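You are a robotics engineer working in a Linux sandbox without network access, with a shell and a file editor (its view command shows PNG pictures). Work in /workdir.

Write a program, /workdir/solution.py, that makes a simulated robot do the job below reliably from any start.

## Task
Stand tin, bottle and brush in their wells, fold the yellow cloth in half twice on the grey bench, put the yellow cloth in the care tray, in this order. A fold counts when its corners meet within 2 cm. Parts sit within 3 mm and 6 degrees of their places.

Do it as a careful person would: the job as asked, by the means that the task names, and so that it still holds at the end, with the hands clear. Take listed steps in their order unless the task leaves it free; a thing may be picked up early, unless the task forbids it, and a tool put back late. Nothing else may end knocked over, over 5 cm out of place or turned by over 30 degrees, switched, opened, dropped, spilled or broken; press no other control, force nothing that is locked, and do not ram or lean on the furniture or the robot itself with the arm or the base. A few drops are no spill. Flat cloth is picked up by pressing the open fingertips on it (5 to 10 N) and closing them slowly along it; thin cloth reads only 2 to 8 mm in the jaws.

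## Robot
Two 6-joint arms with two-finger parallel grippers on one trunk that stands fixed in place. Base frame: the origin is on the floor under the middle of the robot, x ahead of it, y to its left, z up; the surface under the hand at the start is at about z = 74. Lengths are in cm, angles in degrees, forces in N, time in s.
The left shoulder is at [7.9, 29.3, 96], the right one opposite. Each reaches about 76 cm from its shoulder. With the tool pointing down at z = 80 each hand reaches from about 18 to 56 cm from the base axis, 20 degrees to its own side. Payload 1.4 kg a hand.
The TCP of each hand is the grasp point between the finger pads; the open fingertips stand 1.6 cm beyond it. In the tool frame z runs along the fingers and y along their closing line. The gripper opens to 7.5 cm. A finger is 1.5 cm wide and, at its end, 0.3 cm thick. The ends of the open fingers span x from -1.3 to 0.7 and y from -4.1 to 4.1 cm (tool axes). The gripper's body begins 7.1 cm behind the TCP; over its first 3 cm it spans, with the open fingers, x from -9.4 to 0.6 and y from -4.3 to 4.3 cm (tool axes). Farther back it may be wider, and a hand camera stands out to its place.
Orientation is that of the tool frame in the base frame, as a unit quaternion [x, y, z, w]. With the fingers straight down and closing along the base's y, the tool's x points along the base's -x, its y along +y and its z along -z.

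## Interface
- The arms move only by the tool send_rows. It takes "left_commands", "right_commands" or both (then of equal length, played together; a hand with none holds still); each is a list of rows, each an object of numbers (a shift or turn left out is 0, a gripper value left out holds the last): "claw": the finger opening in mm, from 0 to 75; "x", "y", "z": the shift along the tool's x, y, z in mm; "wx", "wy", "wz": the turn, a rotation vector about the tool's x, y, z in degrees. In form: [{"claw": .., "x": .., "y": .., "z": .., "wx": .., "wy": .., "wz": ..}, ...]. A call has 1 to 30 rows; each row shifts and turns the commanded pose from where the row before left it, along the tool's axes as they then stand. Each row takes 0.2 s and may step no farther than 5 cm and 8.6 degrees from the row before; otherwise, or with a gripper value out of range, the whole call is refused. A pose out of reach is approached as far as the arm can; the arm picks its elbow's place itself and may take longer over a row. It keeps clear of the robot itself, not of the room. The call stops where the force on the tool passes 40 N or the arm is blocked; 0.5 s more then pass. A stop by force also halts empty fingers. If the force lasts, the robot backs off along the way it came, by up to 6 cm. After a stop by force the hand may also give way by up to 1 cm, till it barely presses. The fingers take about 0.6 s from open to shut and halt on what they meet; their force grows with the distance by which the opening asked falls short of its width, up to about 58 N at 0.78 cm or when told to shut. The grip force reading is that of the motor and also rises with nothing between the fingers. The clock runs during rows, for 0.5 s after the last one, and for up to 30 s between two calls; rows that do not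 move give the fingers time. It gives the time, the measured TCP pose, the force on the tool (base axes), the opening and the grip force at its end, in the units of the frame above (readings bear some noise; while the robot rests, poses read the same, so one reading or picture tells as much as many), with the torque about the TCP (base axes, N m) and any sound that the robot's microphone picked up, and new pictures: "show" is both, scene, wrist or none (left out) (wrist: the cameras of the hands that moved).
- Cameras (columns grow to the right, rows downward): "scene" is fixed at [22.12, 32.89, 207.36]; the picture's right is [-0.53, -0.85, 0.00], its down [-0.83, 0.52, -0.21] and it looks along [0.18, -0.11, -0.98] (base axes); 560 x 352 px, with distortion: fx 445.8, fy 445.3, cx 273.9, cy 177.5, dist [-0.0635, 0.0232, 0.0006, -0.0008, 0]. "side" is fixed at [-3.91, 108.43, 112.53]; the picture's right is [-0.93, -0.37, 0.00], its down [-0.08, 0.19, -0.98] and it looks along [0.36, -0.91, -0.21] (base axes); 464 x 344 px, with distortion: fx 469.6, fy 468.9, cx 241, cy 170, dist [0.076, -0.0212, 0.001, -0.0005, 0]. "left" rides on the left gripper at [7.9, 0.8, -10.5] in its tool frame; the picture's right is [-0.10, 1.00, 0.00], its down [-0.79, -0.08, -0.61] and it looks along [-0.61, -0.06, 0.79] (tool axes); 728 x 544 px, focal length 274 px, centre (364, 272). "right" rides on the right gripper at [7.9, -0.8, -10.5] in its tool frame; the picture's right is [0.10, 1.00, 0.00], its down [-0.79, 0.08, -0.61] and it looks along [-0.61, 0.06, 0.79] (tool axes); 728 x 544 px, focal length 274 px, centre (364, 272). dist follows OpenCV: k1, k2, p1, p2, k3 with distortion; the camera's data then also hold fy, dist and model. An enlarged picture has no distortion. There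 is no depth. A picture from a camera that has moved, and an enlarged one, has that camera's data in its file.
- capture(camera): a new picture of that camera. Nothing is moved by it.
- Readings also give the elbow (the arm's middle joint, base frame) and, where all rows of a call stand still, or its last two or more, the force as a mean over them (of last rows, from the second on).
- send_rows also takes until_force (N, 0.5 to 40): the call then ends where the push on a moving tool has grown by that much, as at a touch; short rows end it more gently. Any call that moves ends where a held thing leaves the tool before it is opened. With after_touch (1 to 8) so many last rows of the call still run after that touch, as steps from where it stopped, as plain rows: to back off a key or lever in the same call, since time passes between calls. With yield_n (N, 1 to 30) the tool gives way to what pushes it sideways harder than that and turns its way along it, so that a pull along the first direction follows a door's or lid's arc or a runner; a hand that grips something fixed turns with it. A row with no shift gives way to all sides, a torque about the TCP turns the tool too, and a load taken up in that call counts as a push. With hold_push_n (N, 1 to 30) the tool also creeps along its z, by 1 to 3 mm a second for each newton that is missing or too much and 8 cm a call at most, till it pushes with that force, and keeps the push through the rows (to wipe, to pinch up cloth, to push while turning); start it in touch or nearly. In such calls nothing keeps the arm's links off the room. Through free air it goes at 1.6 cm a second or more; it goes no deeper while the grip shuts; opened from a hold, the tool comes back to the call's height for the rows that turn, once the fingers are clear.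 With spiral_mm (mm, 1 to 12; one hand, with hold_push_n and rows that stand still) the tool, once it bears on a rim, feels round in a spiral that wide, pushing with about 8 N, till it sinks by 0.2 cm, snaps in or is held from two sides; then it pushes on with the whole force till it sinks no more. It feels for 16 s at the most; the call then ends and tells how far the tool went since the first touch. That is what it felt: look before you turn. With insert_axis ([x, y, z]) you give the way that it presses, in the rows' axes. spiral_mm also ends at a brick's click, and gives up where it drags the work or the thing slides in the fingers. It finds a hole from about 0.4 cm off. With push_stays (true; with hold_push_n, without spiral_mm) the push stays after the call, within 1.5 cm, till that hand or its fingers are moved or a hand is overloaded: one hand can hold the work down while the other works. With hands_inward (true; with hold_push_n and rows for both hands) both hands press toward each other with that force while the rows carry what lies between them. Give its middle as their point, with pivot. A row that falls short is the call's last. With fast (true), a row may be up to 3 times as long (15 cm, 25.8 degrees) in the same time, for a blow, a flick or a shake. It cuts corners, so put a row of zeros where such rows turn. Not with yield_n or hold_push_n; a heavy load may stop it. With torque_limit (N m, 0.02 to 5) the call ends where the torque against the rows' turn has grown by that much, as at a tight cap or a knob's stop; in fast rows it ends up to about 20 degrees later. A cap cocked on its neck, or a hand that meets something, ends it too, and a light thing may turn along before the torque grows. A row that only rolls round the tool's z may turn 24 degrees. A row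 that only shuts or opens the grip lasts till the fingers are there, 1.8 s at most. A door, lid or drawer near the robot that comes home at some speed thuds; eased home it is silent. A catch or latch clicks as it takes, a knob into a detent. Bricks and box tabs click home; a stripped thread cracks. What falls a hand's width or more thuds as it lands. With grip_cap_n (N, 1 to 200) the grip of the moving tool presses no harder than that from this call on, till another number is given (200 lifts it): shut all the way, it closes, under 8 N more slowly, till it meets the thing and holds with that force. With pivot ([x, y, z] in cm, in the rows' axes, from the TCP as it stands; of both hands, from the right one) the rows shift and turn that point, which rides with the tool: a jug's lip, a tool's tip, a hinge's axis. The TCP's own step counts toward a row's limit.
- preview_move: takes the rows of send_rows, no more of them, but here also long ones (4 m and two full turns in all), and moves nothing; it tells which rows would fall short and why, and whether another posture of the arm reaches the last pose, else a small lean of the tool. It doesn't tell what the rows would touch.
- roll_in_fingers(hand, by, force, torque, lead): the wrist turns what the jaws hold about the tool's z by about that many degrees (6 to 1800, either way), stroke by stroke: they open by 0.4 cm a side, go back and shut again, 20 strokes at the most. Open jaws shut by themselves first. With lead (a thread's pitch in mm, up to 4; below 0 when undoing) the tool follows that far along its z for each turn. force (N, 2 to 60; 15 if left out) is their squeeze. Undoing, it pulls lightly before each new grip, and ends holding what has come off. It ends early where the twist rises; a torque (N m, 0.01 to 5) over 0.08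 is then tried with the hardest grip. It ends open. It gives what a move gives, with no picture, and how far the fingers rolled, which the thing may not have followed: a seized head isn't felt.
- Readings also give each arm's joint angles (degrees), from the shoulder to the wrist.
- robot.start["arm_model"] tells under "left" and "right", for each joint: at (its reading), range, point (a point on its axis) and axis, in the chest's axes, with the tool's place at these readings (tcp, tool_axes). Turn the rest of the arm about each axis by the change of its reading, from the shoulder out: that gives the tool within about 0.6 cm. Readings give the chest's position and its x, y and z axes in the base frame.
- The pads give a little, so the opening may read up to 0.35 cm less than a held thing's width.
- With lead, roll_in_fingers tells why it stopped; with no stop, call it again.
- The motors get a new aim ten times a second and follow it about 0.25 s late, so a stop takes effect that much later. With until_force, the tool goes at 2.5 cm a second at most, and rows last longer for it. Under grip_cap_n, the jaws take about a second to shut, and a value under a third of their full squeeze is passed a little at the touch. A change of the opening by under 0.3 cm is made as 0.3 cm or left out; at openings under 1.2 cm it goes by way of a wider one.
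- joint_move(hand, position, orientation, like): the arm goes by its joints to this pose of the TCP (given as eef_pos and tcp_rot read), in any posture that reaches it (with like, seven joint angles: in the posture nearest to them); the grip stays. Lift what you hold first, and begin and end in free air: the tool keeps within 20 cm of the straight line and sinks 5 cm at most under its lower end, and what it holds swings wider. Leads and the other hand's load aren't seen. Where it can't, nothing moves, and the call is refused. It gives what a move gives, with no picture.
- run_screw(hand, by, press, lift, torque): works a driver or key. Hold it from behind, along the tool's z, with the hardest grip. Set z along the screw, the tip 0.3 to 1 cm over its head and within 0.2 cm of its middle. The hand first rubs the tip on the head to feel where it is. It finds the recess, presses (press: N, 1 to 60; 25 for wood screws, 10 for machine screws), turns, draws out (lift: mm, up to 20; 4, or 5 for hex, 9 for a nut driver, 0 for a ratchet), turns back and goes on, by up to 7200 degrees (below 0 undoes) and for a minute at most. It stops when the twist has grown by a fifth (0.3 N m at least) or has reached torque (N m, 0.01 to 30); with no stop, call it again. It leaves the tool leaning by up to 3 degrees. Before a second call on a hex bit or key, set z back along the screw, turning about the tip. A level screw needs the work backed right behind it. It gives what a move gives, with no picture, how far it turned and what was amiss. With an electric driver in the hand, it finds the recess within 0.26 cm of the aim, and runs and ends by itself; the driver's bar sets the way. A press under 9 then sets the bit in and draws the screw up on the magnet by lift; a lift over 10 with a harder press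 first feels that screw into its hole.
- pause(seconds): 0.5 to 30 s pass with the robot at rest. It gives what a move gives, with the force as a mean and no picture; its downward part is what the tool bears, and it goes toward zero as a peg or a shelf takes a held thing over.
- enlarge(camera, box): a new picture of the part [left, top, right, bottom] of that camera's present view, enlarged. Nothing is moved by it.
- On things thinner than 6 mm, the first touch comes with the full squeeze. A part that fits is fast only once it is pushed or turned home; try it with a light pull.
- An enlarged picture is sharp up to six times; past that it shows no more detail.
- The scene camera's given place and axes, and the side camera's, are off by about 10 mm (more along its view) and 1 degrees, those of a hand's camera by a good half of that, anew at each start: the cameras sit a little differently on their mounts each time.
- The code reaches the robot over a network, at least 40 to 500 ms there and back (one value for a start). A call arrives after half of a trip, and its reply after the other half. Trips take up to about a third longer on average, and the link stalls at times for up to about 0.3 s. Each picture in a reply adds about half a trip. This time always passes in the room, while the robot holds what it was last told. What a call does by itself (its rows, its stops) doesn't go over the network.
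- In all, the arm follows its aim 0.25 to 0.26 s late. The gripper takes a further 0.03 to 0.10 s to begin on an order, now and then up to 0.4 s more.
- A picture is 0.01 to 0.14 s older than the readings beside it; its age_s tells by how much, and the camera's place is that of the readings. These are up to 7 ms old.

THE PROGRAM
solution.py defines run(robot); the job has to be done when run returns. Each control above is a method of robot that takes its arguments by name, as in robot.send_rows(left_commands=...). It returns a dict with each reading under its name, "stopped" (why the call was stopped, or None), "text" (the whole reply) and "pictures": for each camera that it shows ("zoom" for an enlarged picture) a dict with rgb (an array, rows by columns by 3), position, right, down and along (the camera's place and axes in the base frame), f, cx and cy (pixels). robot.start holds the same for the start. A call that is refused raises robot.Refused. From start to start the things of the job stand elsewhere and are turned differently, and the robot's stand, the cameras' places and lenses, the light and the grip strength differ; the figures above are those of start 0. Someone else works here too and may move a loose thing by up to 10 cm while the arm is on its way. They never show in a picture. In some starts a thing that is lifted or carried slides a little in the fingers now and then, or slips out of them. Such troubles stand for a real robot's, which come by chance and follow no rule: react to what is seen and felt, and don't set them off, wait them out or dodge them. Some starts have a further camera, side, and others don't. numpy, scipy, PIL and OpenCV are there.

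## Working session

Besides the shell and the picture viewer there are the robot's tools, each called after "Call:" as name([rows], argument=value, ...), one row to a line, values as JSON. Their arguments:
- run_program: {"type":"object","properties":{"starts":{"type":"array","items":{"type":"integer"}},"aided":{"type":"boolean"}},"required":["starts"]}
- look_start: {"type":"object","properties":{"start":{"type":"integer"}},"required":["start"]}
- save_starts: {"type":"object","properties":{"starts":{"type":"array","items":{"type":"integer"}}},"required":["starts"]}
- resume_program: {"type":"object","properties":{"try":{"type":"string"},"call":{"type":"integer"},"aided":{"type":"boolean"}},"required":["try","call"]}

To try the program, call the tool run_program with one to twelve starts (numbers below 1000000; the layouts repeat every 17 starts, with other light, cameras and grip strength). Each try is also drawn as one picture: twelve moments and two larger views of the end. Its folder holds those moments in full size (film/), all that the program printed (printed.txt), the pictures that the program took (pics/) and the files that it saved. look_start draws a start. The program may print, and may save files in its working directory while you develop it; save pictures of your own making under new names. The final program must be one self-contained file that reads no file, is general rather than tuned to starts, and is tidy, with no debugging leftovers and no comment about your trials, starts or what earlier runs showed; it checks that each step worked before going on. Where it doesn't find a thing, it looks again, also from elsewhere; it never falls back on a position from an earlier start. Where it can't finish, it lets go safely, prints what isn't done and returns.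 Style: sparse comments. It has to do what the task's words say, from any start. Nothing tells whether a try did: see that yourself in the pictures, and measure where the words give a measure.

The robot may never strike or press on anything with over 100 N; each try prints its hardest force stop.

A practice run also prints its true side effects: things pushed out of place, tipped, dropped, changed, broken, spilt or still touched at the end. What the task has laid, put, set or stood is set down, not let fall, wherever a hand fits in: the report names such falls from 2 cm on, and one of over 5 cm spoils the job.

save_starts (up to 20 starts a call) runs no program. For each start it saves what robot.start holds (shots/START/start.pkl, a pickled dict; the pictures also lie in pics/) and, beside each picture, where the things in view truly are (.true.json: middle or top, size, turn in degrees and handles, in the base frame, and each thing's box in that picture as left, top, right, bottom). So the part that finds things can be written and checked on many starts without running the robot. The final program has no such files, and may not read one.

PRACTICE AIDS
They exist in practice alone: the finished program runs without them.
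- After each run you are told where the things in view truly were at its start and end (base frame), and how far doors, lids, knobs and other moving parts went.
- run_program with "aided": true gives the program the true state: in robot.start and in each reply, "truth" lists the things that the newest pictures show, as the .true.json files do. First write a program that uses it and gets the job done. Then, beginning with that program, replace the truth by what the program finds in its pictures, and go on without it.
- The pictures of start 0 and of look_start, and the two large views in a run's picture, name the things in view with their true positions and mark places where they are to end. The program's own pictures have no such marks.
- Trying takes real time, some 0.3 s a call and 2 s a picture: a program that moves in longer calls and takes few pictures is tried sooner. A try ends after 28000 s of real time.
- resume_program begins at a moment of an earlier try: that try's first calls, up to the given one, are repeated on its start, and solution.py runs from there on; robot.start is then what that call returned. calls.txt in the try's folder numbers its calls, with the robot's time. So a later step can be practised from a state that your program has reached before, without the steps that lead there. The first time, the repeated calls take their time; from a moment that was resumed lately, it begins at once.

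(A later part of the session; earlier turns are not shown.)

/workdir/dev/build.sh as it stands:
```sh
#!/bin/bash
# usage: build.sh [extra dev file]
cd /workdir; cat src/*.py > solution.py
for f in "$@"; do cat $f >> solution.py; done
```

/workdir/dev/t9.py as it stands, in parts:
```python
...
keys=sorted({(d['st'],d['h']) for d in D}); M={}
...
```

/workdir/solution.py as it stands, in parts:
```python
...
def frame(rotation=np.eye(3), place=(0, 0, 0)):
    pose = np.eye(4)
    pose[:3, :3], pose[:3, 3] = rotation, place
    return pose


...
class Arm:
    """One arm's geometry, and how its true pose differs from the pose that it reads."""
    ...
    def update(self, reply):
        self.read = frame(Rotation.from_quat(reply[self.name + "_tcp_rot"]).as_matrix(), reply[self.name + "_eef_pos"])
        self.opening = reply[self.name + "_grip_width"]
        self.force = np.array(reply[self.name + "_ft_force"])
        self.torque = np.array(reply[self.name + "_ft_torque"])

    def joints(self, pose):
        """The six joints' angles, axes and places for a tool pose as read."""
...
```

View /workdir/start0/pics/000_scene.png

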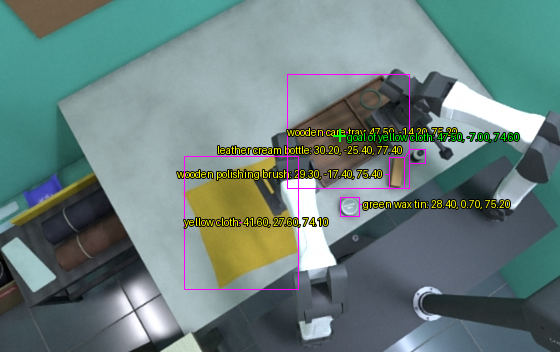

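```bash
cd /workdir && ls runs/007_start0 runs/007_start0/pics | head -60; cat runs/007_start0/calls.txt | head -30; cat dev/t9.py; cat dev/t11.py; cat dev/t12.py; python -c "
import pickle
s=pickle.load(open('shots/0/start.pkl','rb'))
print(s.keys()); print(s['arm_model']['left']); print(s['pictures']['scene'].keys())
"
```

```text
runs/007_start0:
calls.txt
film
film.png
log.pkl
pics
printed.txt
solution.py

runs/007_start0/pics:
000_left.json
000_left.png
000_right.json
000_right.png
000_scene.json
000_scene.png
000_side.json
000_side.png
003_zoom.json
003_zoom.png
005_right.json
005_right.png
008_right.json
008_right.png
010_right.json
010_right.png
013_right.json
013_right.png
015_right.json
015_right.png
018_right.json
018_right.png
020_right.json
020_right.png
023_right.json
023_right.png
025_right.json
025_right.png
028_right.json
028_right.png
030_right.json
030_right.png
033_right.json
033_right.png
035_right.json
035_right.png
037_right.json
037_right.png
041_left.json
041_left.png
044_left.json
044_left.png
046_left.json
046_left.png
049_left.json
049_left.png
051_left.json
051_left.png
054_left.json
054_left.png
1 1.3 s joint_move
2 2.7 s joint_move
3 2.7 s enlarge
4 4.2 s joint_move
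5 5.4 s send_rows
6 6.3 s joint_move
7 7.5 s send_rows
8 8.7 s joint_move
9 10.1 s send_rows
10 11.5 s joint_move
11 12.8 s send_rows
12 14.7 s joint_move
13 16.1 s send_rows
14 17.2 s joint_move
15 18.8 s send_rows
16 20.1 s joint_move
17 21.3 s send_rows
18 22.7 s joint_move
19 24.0 s send_rows
20 25.3 s joint_move
21 26.7 s send_rows
22 27.9 s joint_move
23 29.2 s send_rows
24 30.5 s joint_move
25 32.0 s send_rows
26 33.1 s joint_move
27 34.3 s send_rows
28 35.2 s joint_move
29 36.6 s send_rows
30 37.7 s joint_move
import sys; sys.path.insert(0,'dev')
from fit0 import *
D=pickle.load(open('dev/cal2.pkl','rb'))
def marks(ims):
    g=np.max([im.astype(np.float32).mean(2) for im in ims],0)
    g=cv2.GaussianBlur(g,(0,0),0.7)
    lo=np.percentile(g[330:400,150:580],12); hi=np.percentile(g[200:300,200:530],60)
    n,lab,st,_=cv2.connectedComponentsWithStats((g<(lo+hi)/2+0.1*(hi-lo)).astype(np.uint8))
    m=lab==np.bincount(lab[470:520,300:430].ravel(),minlength=2)[1:].argmax()+1
    out=[]
    V,U=np.nonzero(m)
    for sel,d in (((U<364)&(V>180),(0.3,-1)),((U>=364)&(V>180),(-0.3,-1)),((V>300)&(V<490),(-1,-0.2)),((V>300)&(V<490),(1,-0.2))):
        s=U[sel]*d[0]+V[sel]*d[1]; u,v=U[sel][s.argmax()],V[sel][s.argmax()]
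        u0,v0=max(u-9,0),v-9
        w=cv2.resize(g[v0:v+10,u0:u+10],None,fx=8,fy=8,interpolation=cv2.INTER_CUBIC)
        a,b=np.percentile(w,[4,80]); vv,uu=np.nonzero(w<(a+b)/2); P=np.c_[(uu+.5)/8-.5+u0,(vv+.5)/8-.5+v0]
        s=P@d/np.hypot(*d); out.append(P[s>s.max()-1.5].mean(0))
    return np.array(out)
keys=sorted({(d['st'],d['h']) for d in D}); M={}
for k in keys:
    ds=[d for d in D if (d['st'],d['h'])==k and d['r'][k[1]+'_grip_width']>7.3]
    M[k]=marks([d['p']['rgb'] for d in ds]); print(k,M[k].ravel())
def rv(x): return cv2.Rodrigues(np.radians(np.asarray(x,float)))[0]
NOM={}
for h in('left','right'):
    ds=[d for d in D if d['h']==h]
    NOM[h]=(ortho(np.mean([d['R0']@d['Rt'] for d in ds],0)),np.mean([d['Rt'].T@(d['c0']+d['O']-d['tcp']) for d in ds],0)); print(np.array2string(NOM[h][0],precision=4),np.array2string(NOM[h][1],precision=3))
def f(X):
    P=np.array([[X[0],-3.9,X[1]],[X[0],3.9,X[1]],X[2:5],X[5:8]]); out=[]
    for i,k in enumerate(keys):
        m=X[8+6*i:14+6*i]; R0,c0=NOM[k[1]]
        R=(R0.T@rv(m[:3])).T; c=c0+R0.T@m[3:]
        out+=[(proj(ds[0]['p'],R,c,P)-M[k]).ravel()/0.5,m/[.5,.5,.5,.35,.35,.9]]
    return np.concatenate(out)
s=least_squares(f,np.r_[0.55,1.55,0.7,-6,-6,0.7,6,-6,np.zeros(72)])
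print(s.x[:8]); K,X=pickle.load(open('dev/X.pkl','rb'))
for i,k in enumerate(keys): print(k,s.x[8+6*i:14+6*i],X[12+18*i+6:12+18*i+12],s.fun[14*i:14*i+8]*0.5)
import sys; sys.path.insert(0,'dev')
from fit0 import *
K,X=pickle.load(open('dev/X.pkl','rb')); IM=pickle.load(open('dev/IM.pkl','rb'))
def rv(x): return cv2.Rodrigues(np.radians(np.asarray(x,float)))[0]
def nom(h):
    s=1 if h=='left' else -1
    return ortho(np.array([[-0.0975*s,0.9952,0],[-0.787,-0.0771*s,-0.6121],[-0.6092,-0.0597*s,0.7907]])),np.array([7.91,0.777*s,-10.515])
p=dict(f=274.,cx=364.,cy=272.)
ZO=np.array([1.3,-1.1,-5.0]); ZI=np.array([1.3,-0.2,-2.2,-3.6])
g0=np.r_[0.28,0.77,2.3, -0.6,-1.65,-3.1,-4.0, 0.55, 0.65,0.65, 2.35,-6.1]
def model(g,w):
    P=[];T=[];N=[]
    for s in(-1,1):
        def seg(a,b,n,out):
            a=np.array([a[0],s*(w/2+a[1]),a[2]]);b=np.array([b[0],s*(w/2+b[1]),b[2]])
            for t in np.linspace(0,1,n+2)[1:-1]: P.append(a+t*(b-a));T.append(b-a);N.append([out[0],s*out[1],out[2]])
        O=[(0.65,g[0],ZO[0]),(g[8],g[1],ZO[1]),(g[9],g[2],ZO[2])]
        seg(O[0],O[1],8,(0,1,0)); seg(O[1],O[2],10,(0,1,0))
        I=[(g[3+i],0,ZI[i]) for i in range(4)]
        for i in range(3): seg(I[i],I[i+1],4,(0,-1,0))
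        seg((g[7],0.1,1.6),(g[7],0.2,1.6),4,(0,0,1))
    return np.array(P),np.array(T),np.array(N,float)
def cam(k,m):
    R0,c0=nom(k[1]); return (R0.T@rv(m[:3])).T,c0+R0.T@m[3:]
def srch(F,R,c,g,w,rad):
    P,T,N=model(g,w); u=proj(p,R,c,P); t=proj(p,R,c,P+T*0.01)-u; n=np.c_[t[:,1],-t[:,0]]; n/=np.linalg.norm(n,axis=1,keepdims=True)
    n*=np.sign(((proj(p,R,c,P+N*0.01)-u)*n).sum(1))[:,None]
    s=np.arange(-rad,rad+.1,0.5); Xs=u[:,None]+n[:,None]*s[None,:,None]
    V=map_coordinates(F,[Xs[...,1],Xs[...,0]],order=1); Dv=np.gradient(V,axis=1)*2; i=np.clip(Dv.argmax(1),1,len(s)-2); a=np.arange(len(i))
    d0,d1,d2=Dv[a,i-1],Dv[a,i],Dv[a,i+1]; sub=np.clip(0.5*(d0-d2)/np.minimum(d0-2*d1+d2,-1e-6),-1,1)
    return u+n*(s[i]+sub*.5)[:,None],n,(d1>6)&(d1>=d0)&(d1>=d2)
M=np.array([X[12+18*i+6:12+18*i+12] for i in range(len(K))]); M0=M.copy(); g=g0.copy()
for rad in (14,10,6,4,3,3):
    S={kw:srch(IM[kw],*cam(kw[0],M[K.index(kw[0])]),g,kw[1],rad) for kw in IM}
    def f(x):
        g=x[:12];M=x[12:].reshape(-1,6); out=[(g-g0)/0.5,(M/[.5,.5,.5,.35,.35,.9]).ravel()]
        Ps={w:model(g,w)[0] for w in(7.5,5.0,2.5)}
        for (k,w),(q,n,ok) in S.items(): out.append(((proj(p,*cam(k,M[K.index(k)]),Ps[w][ok])-q[ok])*n[ok]).sum(1)/0.5)
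        return np.concatenate(out)
    s=least_squares(f,np.r_[g,M.ravel()],loss='soft_l1',f_scale=max(rad/3,1.5),max_nfev=15); g=s.x[:12];M=s.x[12:].reshape(-1,6)
    print(rad,np.median(abs(s.fun[84:]))*0.5,np.array2string(g,precision=3))
for i,k in enumerate(K): print(k,M[i],M0[i])
print(M.mean(0),M0.mean(0),(M-M0).std(0))
exec(open('solution.py').read())
import pickle,json,time
np.set_printoptions(precision=2,suppress=True,linewidth=200)
rows=[]
for st in range(17):
    s=pickle.load(open(f'shots/{st}/start.pkl','rb')); p=dict(s['pictures']['scene'])
    T={t['name']:t for c in('scene','left','right') for t in json.load(open(f'shots/{st}/pics/000_{c}.true.json'))['things']}
    K=np.array([[p['f'],0,p['cx']],[0,p['fy'],p['cy']],[0,0,1]]); K2=K.copy(); K2[1,1]=p['f']
    p['rgb']=cv2.undistort(p['rgb'],K,p['dist'],None,K2)
    v=View(p,stated_pose(p)); t=time.time(); g=search_tray(v)
    O=np.array(T['care tray']['top'])+[0,-7.2,-0.6]
    f=Fit(v,g,tray_edges,[1,1,3,1,1,1],(5,4,3,2,2))
    print(st,g[:3,3]-O,bearing(g[:3,0]),f.pose[:3,3]-O,turn_vector(f.pose[:3,:3]),f.hits,'%.2f'%f.share,'t %.1f'%(time.time()-t))
    ims=[]
    for c in('scene','left','right'):
        v=View(s['pictures'][c],np.eye(4)); o=np.clip(v.rgb*120,0,255).astype(np.uint8)
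        o[is_brown(v.rgb)]=(200,0,0); o[is_green(v.rgb)]=(0,200,0); o[is_yellow(v.rgb)]=(255,255,0)
        ims.append(cv2.resize(o,(272,190),interpolation=cv2.INTER_AREA))
    rows.append(np.hstack(ims))
rows.append(rows[0]*0)
cv2.imwrite('t.png',np.hstack([np.vstack(rows[:9]),np.vstack(rows[9:])])[...,::-1])
dict_keys(['stopped', 'text', 'clock', 'left_eef_pos', 'left_tcp_rot', 'left_ft_force', 'left_ft_torque', 'left_grip_width', 'left_gripper_force', 'left_joint angles', 'left_elbow', 'right_eef_pos', 'right_tcp_rot', 'right_ft_force', 'right_ft_torque', 'right_grip_width', 'right_gripper_force', 'right_joint angles', 'right_elbow', 'chest position', 'chest axes', 'pictures', 'arm_model'])
{'at': [20.33, 19.1, 0.0, 87.48, 73.09, 90.56, 19.85], 'range': [[-148.0, 173.0], [-88.0, 118.0], [0.0, 0.0], [2.0, 175.0], [-88.0, 88.0], [2.0, 178.0], [-118.0, 118.0]], 'point': [[6.0, 30.0, -4.09], [7.87, 29.3, 0.0], [7.87, 29.3, 0.0], [15.98, 26.3, 24.95], [39.6, 17.55, 23.71], [43.34, 16.16, 16.33], [39.67, 17.56, 12.78]], 'axis': [[0.0, 0.0, -1.0], [0.3475, 0.9377, 0.0], [0.0, 0.0, 0.0], [0.3475, 0.9377, 0.0], [0.3475, 0.9377, 0.0], [0.9377, -0.3475, 0.0058], [-0.0089, -0.0072, 0.9999]], 'slides': [False, False, False, False, False, False, False], 'tcp': [35.39, 17.69, -0.36], 'tool_axes': [[-0.9999, 0.0084, -0.0088], [0.0084, 0.9999, 0.0073], [0.0089, 0.0072, -0.9999]]}
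dict_keys(['position', 'right', 'down', 'along', 'f', 'cx', 'cy', 'fy', 'dist', 'model', 'age_s', 'rgb'])
```

```bash
cd /workdir && dev/build.sh && sed -n '/^def run/,$p' runs/007_start0/solution.py && cat > dev/t13.py <<'EOF'
exec(open('solution.py').read())
import pickle
np.set_printoptions(precision=2,suppress=True,linewidth=220)
for st in (0,9):
    L=pickle.load(open(f'runs/007_start{st}/log.pkl','rb'))
    s=L[0][2]; A={h:Arm(h,s) for h in('left','right')}
    prev={h:A[h].joints(A[h].read)[0] for h in A}
    for tag,cmd,r in L[1:]:
        if cmd is None or 'left_eef_pos' not in r: continue
        for h in A:
            if h not in str(tag) and h not in r.get('pictures',{}): continue
            a=A[h]; a.update(r); q=a.joints(a.read)[0]; qc=a.joints(frame(cmd[h][1],cmd[h][0]))[0]
            print(st,tag,h,'moved',q-prev[h],'err',q-qc,'q',q,r[h+'_joint angles']); prev[h]=q
EOF
python dev/t13.py | head -70
```

```text
def run(robot):
    b=Bot(robot)
    T={t['name']:t for t in robot.start['truth']}
    c=np.array(T['care tray']['top'])+[0,-7.2,0]
    rng=np.random.default_rng(int(abs(robot.start['left_eef_pos'][0])*100))
    park={'left':(np.array([26,42,92.]),down(15,0)),'right':(np.array([26,-44,92.]),down(-15,0))}
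    for h in park: jm(b,h,*park[h])
    zoom(b,'scene',c+[-5,0,0],32,'scenezoom')
    for h in ('right','left'):
        n=0
        while n<14:
            p=np.array([rng.uniform(22,62),c[1]+(rng.uniform(-18,16) if h=='right' else rng.uniform(12,45)),rng.uniform(84,92)])
            if h=='left' and rng.random()<0.6: p[2]=rng.uniform(79.5,83)
            d=c-p; yaw=np.degrees(np.arctan2(d[1],d[0]+8))+rng.uniform(-35,35)
            R=down(yaw,rng.uniform(-8,30))@Rot.from_euler('x',rng.uniform(-10,10),degrees=True).as_matrix()
            if not ok(h,p,R) or np.linalg.norm(d[:2])>38 or (d@R[:,0])>3 or p[0]+8*R[0,0]<17: continue
            try: jm(b,h,p,R)
            except robot.Refused as e: print('refused',e); continue
            b.send('cal',**{h+'_commands':[dict(claw=[75,75,50,25,10][n%5])]*3},show='wrist'); n+=1
        jm(b,h,*park[h])
    b.save()
0 cal right moved [ 11.6    4.3    3.68 -10.78  -9.56 -51.33] err [ 0.09 -1.    0.93 -0.61  0.49  0.18] q [ 32.01  24.24  90.24  63.72  -8.95 -71.5 ] [32.0, 24.2, 0.0, 90.2, 63.8, 98.9, 71.5]
0 cal right moved [ 2.35  6.98 -8.31  9.78  8.81  0.12] err [-0.12 -0.75  0.49 -0.26 -0.67  0.17] q [ 34.35  31.22  81.93  73.5   -0.15 -71.38] [34.4, 31.1, 0.0, 82.0, 73.5, 90.1, 71.4]
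0 cal right moved [-15.25   6.88 -11.6  -11.8    0.6   77.04] err [-0.28 -1.22  1.01  0.79 -0.13 -0.4 ] q [19.1  38.1  70.33 61.7   0.46  5.66] [19.1, 38.0, 0.0, 70.3, 61.8, 89.5, -5.8]
0 cal right moved [-19.27 -29.56  52.73 -23.84   8.85  61.95] err [-0.    1.09 -0.58  0.7  -0.6  -0.35] q [ -0.17   8.54 123.06  37.86   9.31  67.62] [-0.2, 8.5, 0.0, 123.0, 37.9, 80.7, -67.7]
0 cal right moved [  35.94   22.78  -40.68   26.76   -5.98 -170.6 ] err [ 0.08 -0.93  0.74 -0.38  0.54  0.25] q [  35.77   31.31   82.38   64.62    3.33 -102.98] [35.8, 31.3, 0.0, 82.3, 64.6, 86.7, 102.9]
0 cal right moved [-0.53 -6.86 16.39  3.29 -7.02 64.03] err [ 0.02  1.31 -0.57  0.05  0.73 -0.11] q [ 35.25  24.45  98.78  67.9   -3.69 -38.95] [35.3, 24.3, 0.0, 98.9, 67.9, 93.7, 39.0]
0 cal right moved [-23.44  25.68 -47.25   0.16   6.25  87.36] err [-0.29 -0.57 -0.97  0.92 -0.74 -0.49] q [11.81 50.13 51.53 68.06  2.56 48.41] [11.8, 50.0, 0.0, 51.7, 68.0, 87.4, -48.4]
0 cal right moved [  0.3  -36.03  54.26 -12.33  -4.71  -6.22] err [-0.33  1.22  0.79  0.55  0.77  0.47] q [ 12.11  14.1  105.79  55.73  -2.15  42.18] [12.1, 14.0, 0.0, 105.9, 55.7, 92.2, -42.3]
0 cal right moved [ 32.99   4.82  -3.62 -16.36  -7.16 -79.37] err [ 0.28 -0.8   0.59  0.72  0.85  0.31] q [ 45.09  18.92 102.17  39.38  -9.31 -37.19] [45.1, 18.9, 0.0, 102.2, 39.4, 99.3, 37.2]
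0 cal right moved [-24.16  24.47 -38.98  30.67   7.88 -28.27] err [-0.15 -1.12 -0.53 -0.54 -0.64  0.49] q [ 20.94  43.39  63.19  70.05  -1.43 -65.45] [21.0, 43.3, 0.0, 63.2, 70.1, 91.4, 65.5]
0 cal right moved [ 19.84 -17.95  39.79 -25.23  -1.47  38.2 ] err [ 0.13  1.19  0.88  0.46  0.65 -0.4 ] q [ 40.78  25.44 102.97  44.82  -2.91 -27.26] [40.8, 25.4, 0.0, 103.0, 44.9, 92.9, 27.2]
0 cal right moved [-20.16  14.91 -25.29   3.59  -3.17   5.97] err [-0.21 -1.03 -0.2  -0.58  0.12 -0.43] q [ 20.62  40.35  77.68  48.41  -6.08 -21.28] [20.6, 40.2, 0.0, 77.8, 48.4, 96.0, 21.3]
0 cal right moved [ 14.51  -8.36  10.03   9.85  11.35 -21.4 ] err [ 0.41  0.87 -0.36 -0.58 -0.91  0.23] q [ 35.13  31.99  87.7   58.26   5.27 -42.68] [35.1, 31.9, 0.0, 87.7, 58.3, 84.7, 42.6]
0 cal right moved [  9.94   0.07  -8.61  17.46 -24.89 -56.86] err [ 0.12 -0.93  0.74 -0.38  0.81  0.4 ] q [ 45.06  32.06  79.1   75.72 -19.62 -99.54] [45.1, 32.1, 0.0, 78.9, 75.8, 109.6, 99.5]
0 cal left moved [-22.02 -17.01  61.07 -65.78   7.89 -10.94] err [ 0.05 -0.64 -0.55  0.56 -0.63 -0.28] q [-42.36   2.21 148.47   7.31   8.48   8.95] [42.4, 2.1, 0.0, 148.5, 7.5, 98.5, 8.9]
0 cal left moved [ -2.01  23.31 -37.54  30.56  -1.89 -22.19] err [ 0.22 -0.95  0.75 -0.63  0.67  0.57] q [-44.38  25.52 110.93  37.88   6.59 -13.24] [44.4, 25.5, 0.0, 110.9, 38.0, 96.6, -13.2]
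0 cal left moved [ 14.28  39.56 -71.32  34.94  -5.21 -58.87] err [ 0.18 -1.23 -0.42 -0.27  0.56  0.46] q [-30.09  65.08  39.61  72.81   1.38 -72.12] [30.0, 65.2, 0.0, 39.2, 73.1, 91.3, -72.1]
0 cal left moved [ 15.54 -31.08  50.19 -23.79 -24.44  -1.78] err [ 0.04  1.05 -0.36  0.43  0.79  0.38] q [-14.56  34.    89.8   49.03 -23.06 -73.89] [14.5, 34.1, 0.0, 89.7, 49.2, 66.9, -73.9]
0 cal left moved [-19.46 -14.99  23.79   2.48  23.68  78.61] err [-0.03  1.36 -0.76 -0.01 -0.61 -0.35] q [-34.02  19.01 113.58  51.51   0.62   4.72] [34.1, 18.9, 0.0, 113.6, 51.6, 90.7, 4.7]
0 cal left moved [ -3.52 -28.47  31.61 -26.28  -6.71 -39.73] err [ 0.42  0.68 -0.59  0.63  0.05 -0.12] q [-37.55  -9.46 145.19  25.23  -6.08 -35.01] [37.6, -9.5, 0.0, 145.2, 25.4, 84.0, -34.9]
0 cal left moved [  2.81  40.26 -39.94  -4.71   6.17  36.86] err [-0.23 -0.76  0.64  0.49 -0.53 -0.42] q [-34.74  30.8  105.25  20.51   0.09   1.85] [34.7, 30.7, 0.0, 105.3, 20.5, 90.1, 1.8]
0 cal left moved [-12.38  -6.94   7.85  18.51  -9.9  -14.42] err [-0.2   1.22 -0.49 -0.57  0.62  0.57] q [-47.11  23.86 113.1   39.02  -9.82 -12.57] [47.1, 23.8, 0.0, 113.2, 39.0, 80.2, -12.6]
0 cal left moved [  8.6    7.32 -26.08  10.05  17.07   0.41] err [ 0.16 -1.04  0.42 -0.98 -0.56  0.04] q [-38.52  31.18  87.02  49.08   7.26 -12.17] [38.5, 31.1, 0.0, 87.0, 49.2, 97.3, -12.1]
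0 cal left moved [ 13.85  32.09 -44.53  23.87  -8.92 -71.8 ] err [ 0.16 -1.36 -0.12 -0.53  0.49  0.51] q [-24.66  63.27  42.49  72.94  -1.66 -83.96] [24.6, 63.3, 0.0, 42.3, 73.0, 88.3, -84.0]
0 cal left moved [  7.46 -36.16  67.44 -44.39 -21.31  40.84] err [-0.27  1.45 -0.6   0.75  0.79 -0.5 ] q [-17.2   27.11 109.93  28.56 -22.98 -43.12] [17.2, 27.0, 0.0, 110.1, 28.5, 67.1, -43.1]
0 cal left moved [-13.07   5.87 -20.42  26.41  19.06  29.64] err [-0.25 -1.07  0.72 -0.5  -0.69 -0.35] q [-30.27  32.98  89.51  54.97  -3.91 -13.48] [30.3, 32.8, 0.0, 89.6, 54.9, 86.1, -13.5]
0 cal left moved [-16.53  -6.06  26.68 -18.72  12.51  56.67] err [-0.1   1.37 -0.66  0.73 -0.54 -0.43] q [-46.8   26.92 116.19  36.25   8.59  43.19] [46.9, 26.9, 0.0, 116.1, 36.4, 98.6, 43.3]
0 cal left moved [ 35.29  -9.09  16.14 -29.77 -19.76 -64.34] err [ 0.03  1.27 -0.76  1.1   0.56  0.45] q [-11.51  17.82 132.32   6.48 -11.16 -21.15] [11.5, 17.6, 0.0, 132.5, 6.4, 78.9, -21.2]
9 cal right moved [  5.12 -12.26  39.36 -28.94   4.72 -31.22] err [ 0.17  0.79 -0.59  0.39 -0.84  0.46] q [  3.6   -5.6  129.1   54.56   5.41 -28.78] [3.5, -5.7, 0.0, 129.1, 54.6, 84.5, 28.7]
9 cal right moved [  1.8   32.61 -29.28   2.94   0.05  45.31] err [-0.19 -0.82  0.89 -0.56 -0.69 -0.81] q [ 5.39 27.01 99.83 57.5   5.46 16.53] [5.3, 26.9, 0.0, 99.9, 57.5, 84.5, -16.7]
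9 cal right moved [-20.09 -24.94  20.94  -8.69   3.42   7.2 ] err [ 0.02  0.09 -0.28  0.26 -0.8  -0.5 ] q [-14.69   2.07 120.76  48.81   8.88  23.73] [-14.8, 2.1, 0.0, 120.7, 49.0, 81.0, -23.8]
9 cal right moved [ -1.22  42.63 -54.59  13.69   6.09  51.59] err [ 0.31 -1.03  0.57 -0.35 -0.77 -0.58] q [-15.91  44.7   66.18  62.5   14.97  75.32] [-16.0, 44.7, 0.0, 66.1, 62.6, 75.0, -75.3]
9 cal right moved [ 18.64  13.21 -23.88  19.59  -8.37 -93.24] err [ 0.34 -1.16  0.32 -0.12  0.61  0.59] q [  2.73  57.91  42.29  82.09   6.6  -17.91] [2.7, 57.7, 0.0, 42.6, 82.0, 83.4, 17.9]
9 cal right moved [-11.   -32.3   54.37 -36.21  -3.31  41.68] err [ 0.04  1.38 -0.55  0.65  0.61 -0.35] q [-8.27 25.61 96.67 45.88  3.29 23.77] [-8.4, 25.5, 0.0, 96.8, 45.8, 86.6, -23.8]
9 cal right moved [ -0.02 -35.53  43.08 -18.29 -10.04 -33.05] err [-0.37  0.81 -0.55  0.66  0.87  0.75] q [ -8.29  -9.92 139.75  27.59  -6.75  -9.29] [-8.4, -10.1, 0.0, 139.9, 27.5, 96.7, 9.3]
9 cal right moved [ 20.34  52.82 -70.24  36.03   2.45 -70.98] err [ 0.04 -1.1   0.68 -0.35 -0.39  0.61] q [ 12.05  42.9   69.51  63.62  -4.3  -80.27] [12.1, 42.9, 0.0, 69.5, 63.7, 94.3, 80.3]
9 cal right moved [-31.35 -11.88  15.75   5.53  19.15 167.21] err [ 0.07  1.59 -0.67 -0.27 -0.79 -0.44] q [-19.3   31.02  85.26  69.15  14.85  86.94] [-19.4, 31.0, 0.0, 85.3, 69.1, 75.1, -87.1]
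9 cal right moved [  20.9   -21.7    25.9   -16.88  -26.29 -102.51] err [-0.12  1.06 -0.57  0.41  0.71  0.47] q [  1.6    9.33 111.16  52.27 -11.44 -15.57] [1.5, 9.2, 0.0, 111.2, 52.3, 101.4, 15.5]
9 cal right moved [  3.79  49.27 -66.57  22.83  -3.8  -71.58] err [-0.33 -1.01  0.85 -0.46  0.67  0.41] q [  5.39  58.6   44.59  75.11 -15.24 -87.15] [5.4, 58.5, 0.0, 44.8, 75.0, 105.2, 87.1]
9 cal right moved [ -1.97 -69.1   88.85 -39.97   6.5   66.72] err [ 0.45  0.96 -0.75  0.75 -0.82 -0.91] q [  3.43 -10.5  133.44  35.13  -8.74 -20.42] [3.4, -10.7, 0.0, 133.5, 35.2, 98.7, 20.4]
9 cal right moved [-40.99  15.55  -8.31  18.3   18.91  98.12] err [ 0.07 -0.65  0.76 -0.36 -0.62 -0.31] q [-37.56   5.05 125.13  53.44  10.17  77.7 ] [-37.7, 5.0, 0.0, 125.0, 53.6, 79.8, -77.9]
9 cal right moved [ 17.94  12.56 -11.69 -14.22   7.11 -21.78] err [ 0.11 -0.97  0.73  0.31 -0.74  0.58] q [-19.62  17.61 113.44  39.22  17.29  55.92] [-19.7, 17.6, 0.0, 113.3, 39.4, 72.7, -56.0]
9 cal left moved [  14.01   42.28  -39.42  -12.34  -27.75 -118.47] err [-0.15 -0.8   1.19 -0.85  0.72  0.84] q [-34.33  67.15  39.64  63.17 -27.48 -70.94] [34.3, 67.1, 0.0, 39.7, 63.2, 62.5, -71.0]
9 cal left moved [-17.49 -30.15  54.09 -19.37  18.33  48.21] err [-0.01  1.28 -0.22  0.61 -0.54 -0.68] q [-51.82  37.01  93.73  43.8   -9.14 -22.73] [51.8, 37.0, 0.0, 93.7, 43.8, 80.9, -22.7]
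9 cal left moved [ 24.84  10.67 -18.04 -10.5    9.1    0.09] err [ 0.   -1.14  0.49  0.6  -0.08  0.61] q [-26.98  47.68  75.69  33.3   -0.04 -22.64] [27.0, 47.6, 0.0, 75.7, 33.4, 90.0, -22.6]
9 cal left moved [-27.49  -1.89  10.7  -13.38  -0.46   5.43] err [-0.08  1.5  -0.42  0.34 -0.36 -0.41] q [-54.47  45.79  86.39  19.92  -0.5  -17.21] [54.4, 45.7, 0.0, 86.5, 19.9, 89.4, -17.2]
9 cal left moved [-11.82  10.76 -30.35  54.53   5.91  27.47] err [-0.38 -1.25  0.61 -0.5  -0.41 -0.54] q [-66.29  56.56  56.04  74.45   5.41  10.26] [66.3, 56.4, 0.0, 56.1, 74.4, 95.3, 10.2]
9 cal left moved [  8.13 -11.47  18.8  -39.16   7.65  21.96] err [ 0.31  0.99 -0.27  0.46 -0.44 -0.48] q [-58.16  45.09  74.84  35.29  13.06  32.22] [58.2, 45.0, 0.0, 75.0, 35.2, 103.0, 32.2]
9 cal left moved [  0.2    0.62   6.06   0.46 -14.31 -20.96] err [-0.15 -1.15 -0.13 -0.54  0.61  0.8 ] q [-57.96  45.7   80.9   35.75  -1.26  11.26] [58.0, 45.6, 0.0, 81.0, 35.8, 88.7, 11.2]
9 cal left moved [  6.71  14.31 -30.54  33.8    0.91  -0.61] err [ 0.02 -1.38  0.75 -0.62 -0.11  0.68] q [-51.25  60.02  50.35  69.55  -0.35  10.65] [51.3, 60.0, 0.0, 50.4, 69.6, 89.6, 10.7]
9 cal left moved [ -6.68 -12.62  15.33  -0.88  -3.05  39.89] err [-0.18  0.91 -0.93  0.74  0.32 -0.52] q [-57.94  47.39  65.68  68.67  -3.41  50.54] [58.0, 47.3, 0.0, 65.8, 68.6, 86.6, 50.6]
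9 cal left moved [  6.9  -24.12  50.18 -51.47   3.34 -28.13] err [-0.28  1.27 -0.61  0.89 -0.26  0.65] q [-51.03  23.27 115.86  17.2   -0.06  22.41] [51.1, 23.2, 0.0, 115.9, 17.2, 90.1, 22.5]
9 cal left moved [  3.43  14.9  -19.33   2.07  -7.44 -47.68] err [-0.28 -1.    0.71 -0.43  0.64  0.53] q [-47.61  38.17  96.54  19.27  -7.5  -25.27] [47.6, 38.1, 0.0, 96.7, 19.2, 82.5, -25.2]
9 cal left moved [ -6.79 -10.48  -2.68  37.19  10.31  68.37] err [ 0.1   0.57  0.49 -0.59 -0.49 -0.78] q [-54.4   27.68  93.86  56.45   2.81  43.1 ] [54.5, 27.7, 0.0, 93.8, 56.5, 92.8, 43.3]
9 cal left moved [  0.36  30.54 -38.09  -1.54  -2.82 -40.39] err [-0.44 -0.9   0.63  0.08  0.57  0.66] q [-54.04  58.22  55.77  54.91  -0.01   2.71] [54.1, 58.1, 0.0, 56.0, 54.8, 90.1, 2.8]
9 cal left moved [ 12.4  -36.22  49.02 -20.02 -11.97 -19.16] err [-0.08  0.59 -0.19  0.3   0.6   0.56] q [-41.64  22.   104.78  34.9  -11.98 -16.45] [41.6, 22.0, 0.0, 104.7, 35.0, 77.9, -16.6]
```

```bash
cd /workdir && cat > dev/t14.py <<'EOF'
exec(open('solution.py').read())
import pickle
np.set_printoptions(precision=2,suppress=True,linewidth=220)
for st in (0,2,6,9,11,13):
    L=pickle.load(open(f'runs/007_start{st}/log.pkl','rb'))
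    s=L[0][2]; A={h:Arm(h,s) for h in('left','right')}
    E={h:[] for h in A};T={h:[] for h in A}
    for tag,cmd,r in L[1:]:
        if cmd is None or 'left_eef_pos' not in r: continue
        for h in A:
            if h not in r.get('pictures',{}): continue
            a=A[h]; a.update(r); q,ax,pl=a.joints(a.read); qc=a.joints(frame(cmd[h][1],cmd[h][0]))[0]
            tau=[x@(a.torque+np.cross((a.read[:3,3]-p)/100,a.force)) for x,p in zip(ax,pl)]
            E[h].append(np.radians(q-qc));T[h].append(tau)
    for h in A:
        e,t=np.array(E[h]),np.array(T[h]); k=(e*t).sum(0)/(e*e).sum(0)
        print(st,h,'kp',k,'resid deg',np.degrees(t/k-e).std(0),'mean',np.degrees(t/k-e).mean(0),'band',np.degrees(np.percentile(abs(e),70,axis=0)))
print(r['text'])
EOF
python dev/t14.py
```

```text
0 left kp [ 18.87  -6.2   76.8  -29.     9.57  -2.6 ] resid deg [0.75 2.41 0.3  1.07 0.5  1.55] mean [ 0.1   0.57  0.05  0.07 -0.03  0.33] band [0.22 1.28 0.67 0.64 0.64 0.46]
0 right kp [  1.17 -10.64  69.04  -9.71   3.8  -11.3 ] resid deg [8.35 2.2  0.49 3.95 1.43 0.46] mean [-3.54 -1.06  0.16 -1.84 -0.8   0.36] band [0.28 1.13 0.8  0.62 0.74 0.41]
2 left kp [ 15.39 -14.21  54.71 -31.86   3.33  -5.5 ] resid deg [0.67 1.55 0.57 1.09 1.35 0.83] mean [ 0.19 -0.59 -0.05 -0.06  0.48  0.26] band [0.24 1.42 0.9  0.86 0.71 0.62]
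2 right kp [  6.72 -23.45  82.71 -28.6   -0.02  -8.46] resid deg [  2.1    0.35   0.19   1.25 353.44   0.47] mean [ -0.4   -0.39   0.08  -0.58 -19.53  -0.14] band [0.31 0.98 0.79 0.62 0.72 0.54]
6 left kp [ 30.98 -21.51 102.77 -59.74   1.66  -5.26] resid deg [0.4  0.99 0.18 0.57 3.7  0.72] mean [ 0.08 -0.48  0.07 -0.16 -0.15 -0.03] band [0.23 1.29 0.62 0.63 0.62 0.63]
6 right kp [-16.75 -30.51  85.32 -70.16   2.47  -6.38] resid deg [0.69 0.52 0.22 0.24 1.4  0.91] mean [-0.09 -0.09  0.05 -0.28  0.16  0.36] band [0.14 0.93 0.84 0.61 0.73 0.5 ]
9 left kp [ 18.32  -3.52  62.7  -38.87   2.2   -6.07] resid deg [0.89 6.46 0.44 0.81 2.64 0.59] mean [-0.17 -3.43  0.04 -0.3  -0.66  0.05] band [0.28 1.25 0.64 0.61 0.57 0.68]
9 right kp [ 19.67 -19.08  85.37 -68.6    0.32  -6.95] resid deg [ 0.47  0.87  0.28  0.47 16.32  0.94] mean [-0.08 -0.31  0.01 -0.2  -3.21  0.21] band [0.32 1.06 0.73 0.47 0.79 0.59]
11 left kp [-5.43 -1.98 61.9  12.36  2.11 -2.07] resid deg [ 2.27 10.27  0.21  3.    2.09  1.37] mean [ 0.79 -7.45  0.01  0.97 -0.47  0.53] band [0.23 1.35 0.72 0.52 0.71 0.65]
11 right kp [  2.53 -18.38  68.07 -22.     7.18  -4.36] resid deg [4.14 1.03 0.34 1.63 0.53 1.02] mean [ 0.07 -0.16  0.   -0.35  0.06  0.09] band [0.24 1.05 0.84 0.69 0.57 0.49]
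13 left kp [ 47.25 -11.08  77.65 -56.16   4.65  -3.7 ] resid deg [0.31 2.28 0.48 0.7  1.37 1.8 ] mean [ 0.08 -0.41 -0.12 -0.02 -0.38 -0.12] band [0.29 1.29 0.61 0.48 0.55 0.64]
13 right kp [ 23.09 -22.85  83.65 -45.94   0.82  -7.04] resid deg [0.41 0.19 0.12 0.61 4.92 0.88] mean [ 0.29 -0.14 -0.01 -0.26  4.15 -0.16] band [0.26 1.05 0.71 0.61 0.55 0.59]
clock: 93.5
left_eef_pos: [25.88, 42.41, 91.87]
left_tcp_rot: [-0.102, 0.995, 0.004, -0.008]
left_ft_force: [2.1, 0.8, 1.0]
left_ft_torque: [0.0, 0.01, -0.03]
left_grip_width: 2.5
left_gripper_force: 0.0
left_joint angles: [-28.3, 3.3, 0.0, 115.4, 61.9, 90.8, -16.6]
left_elbow: [9.1, 31.71, 122.41]
right_eef_pos: [25.86, -44.01, 91.92]
right_tcp_rot: [0.127, 0.992, 0.0, -0.006]
right_ft_force: [1.4, -1.1, 0.9]
right_ft_torque: [0.02, 0.04, 0.03]
right_grip_width: 2.5
right_gripper_force: 0.0
right_joint angles: [-32.0, 5.1, 0.0, 113.4, 62.2, 90.3, -17.3]
right_elbow: [9.7, -32.3, 122.31]
chest position: [0.0, -0.0, 96.0]
chest axes: [[1.0, 0.0001, 0.0], [-0.0001, 1.0, 0.0], [0.0, 0.0, 1.0]]
```

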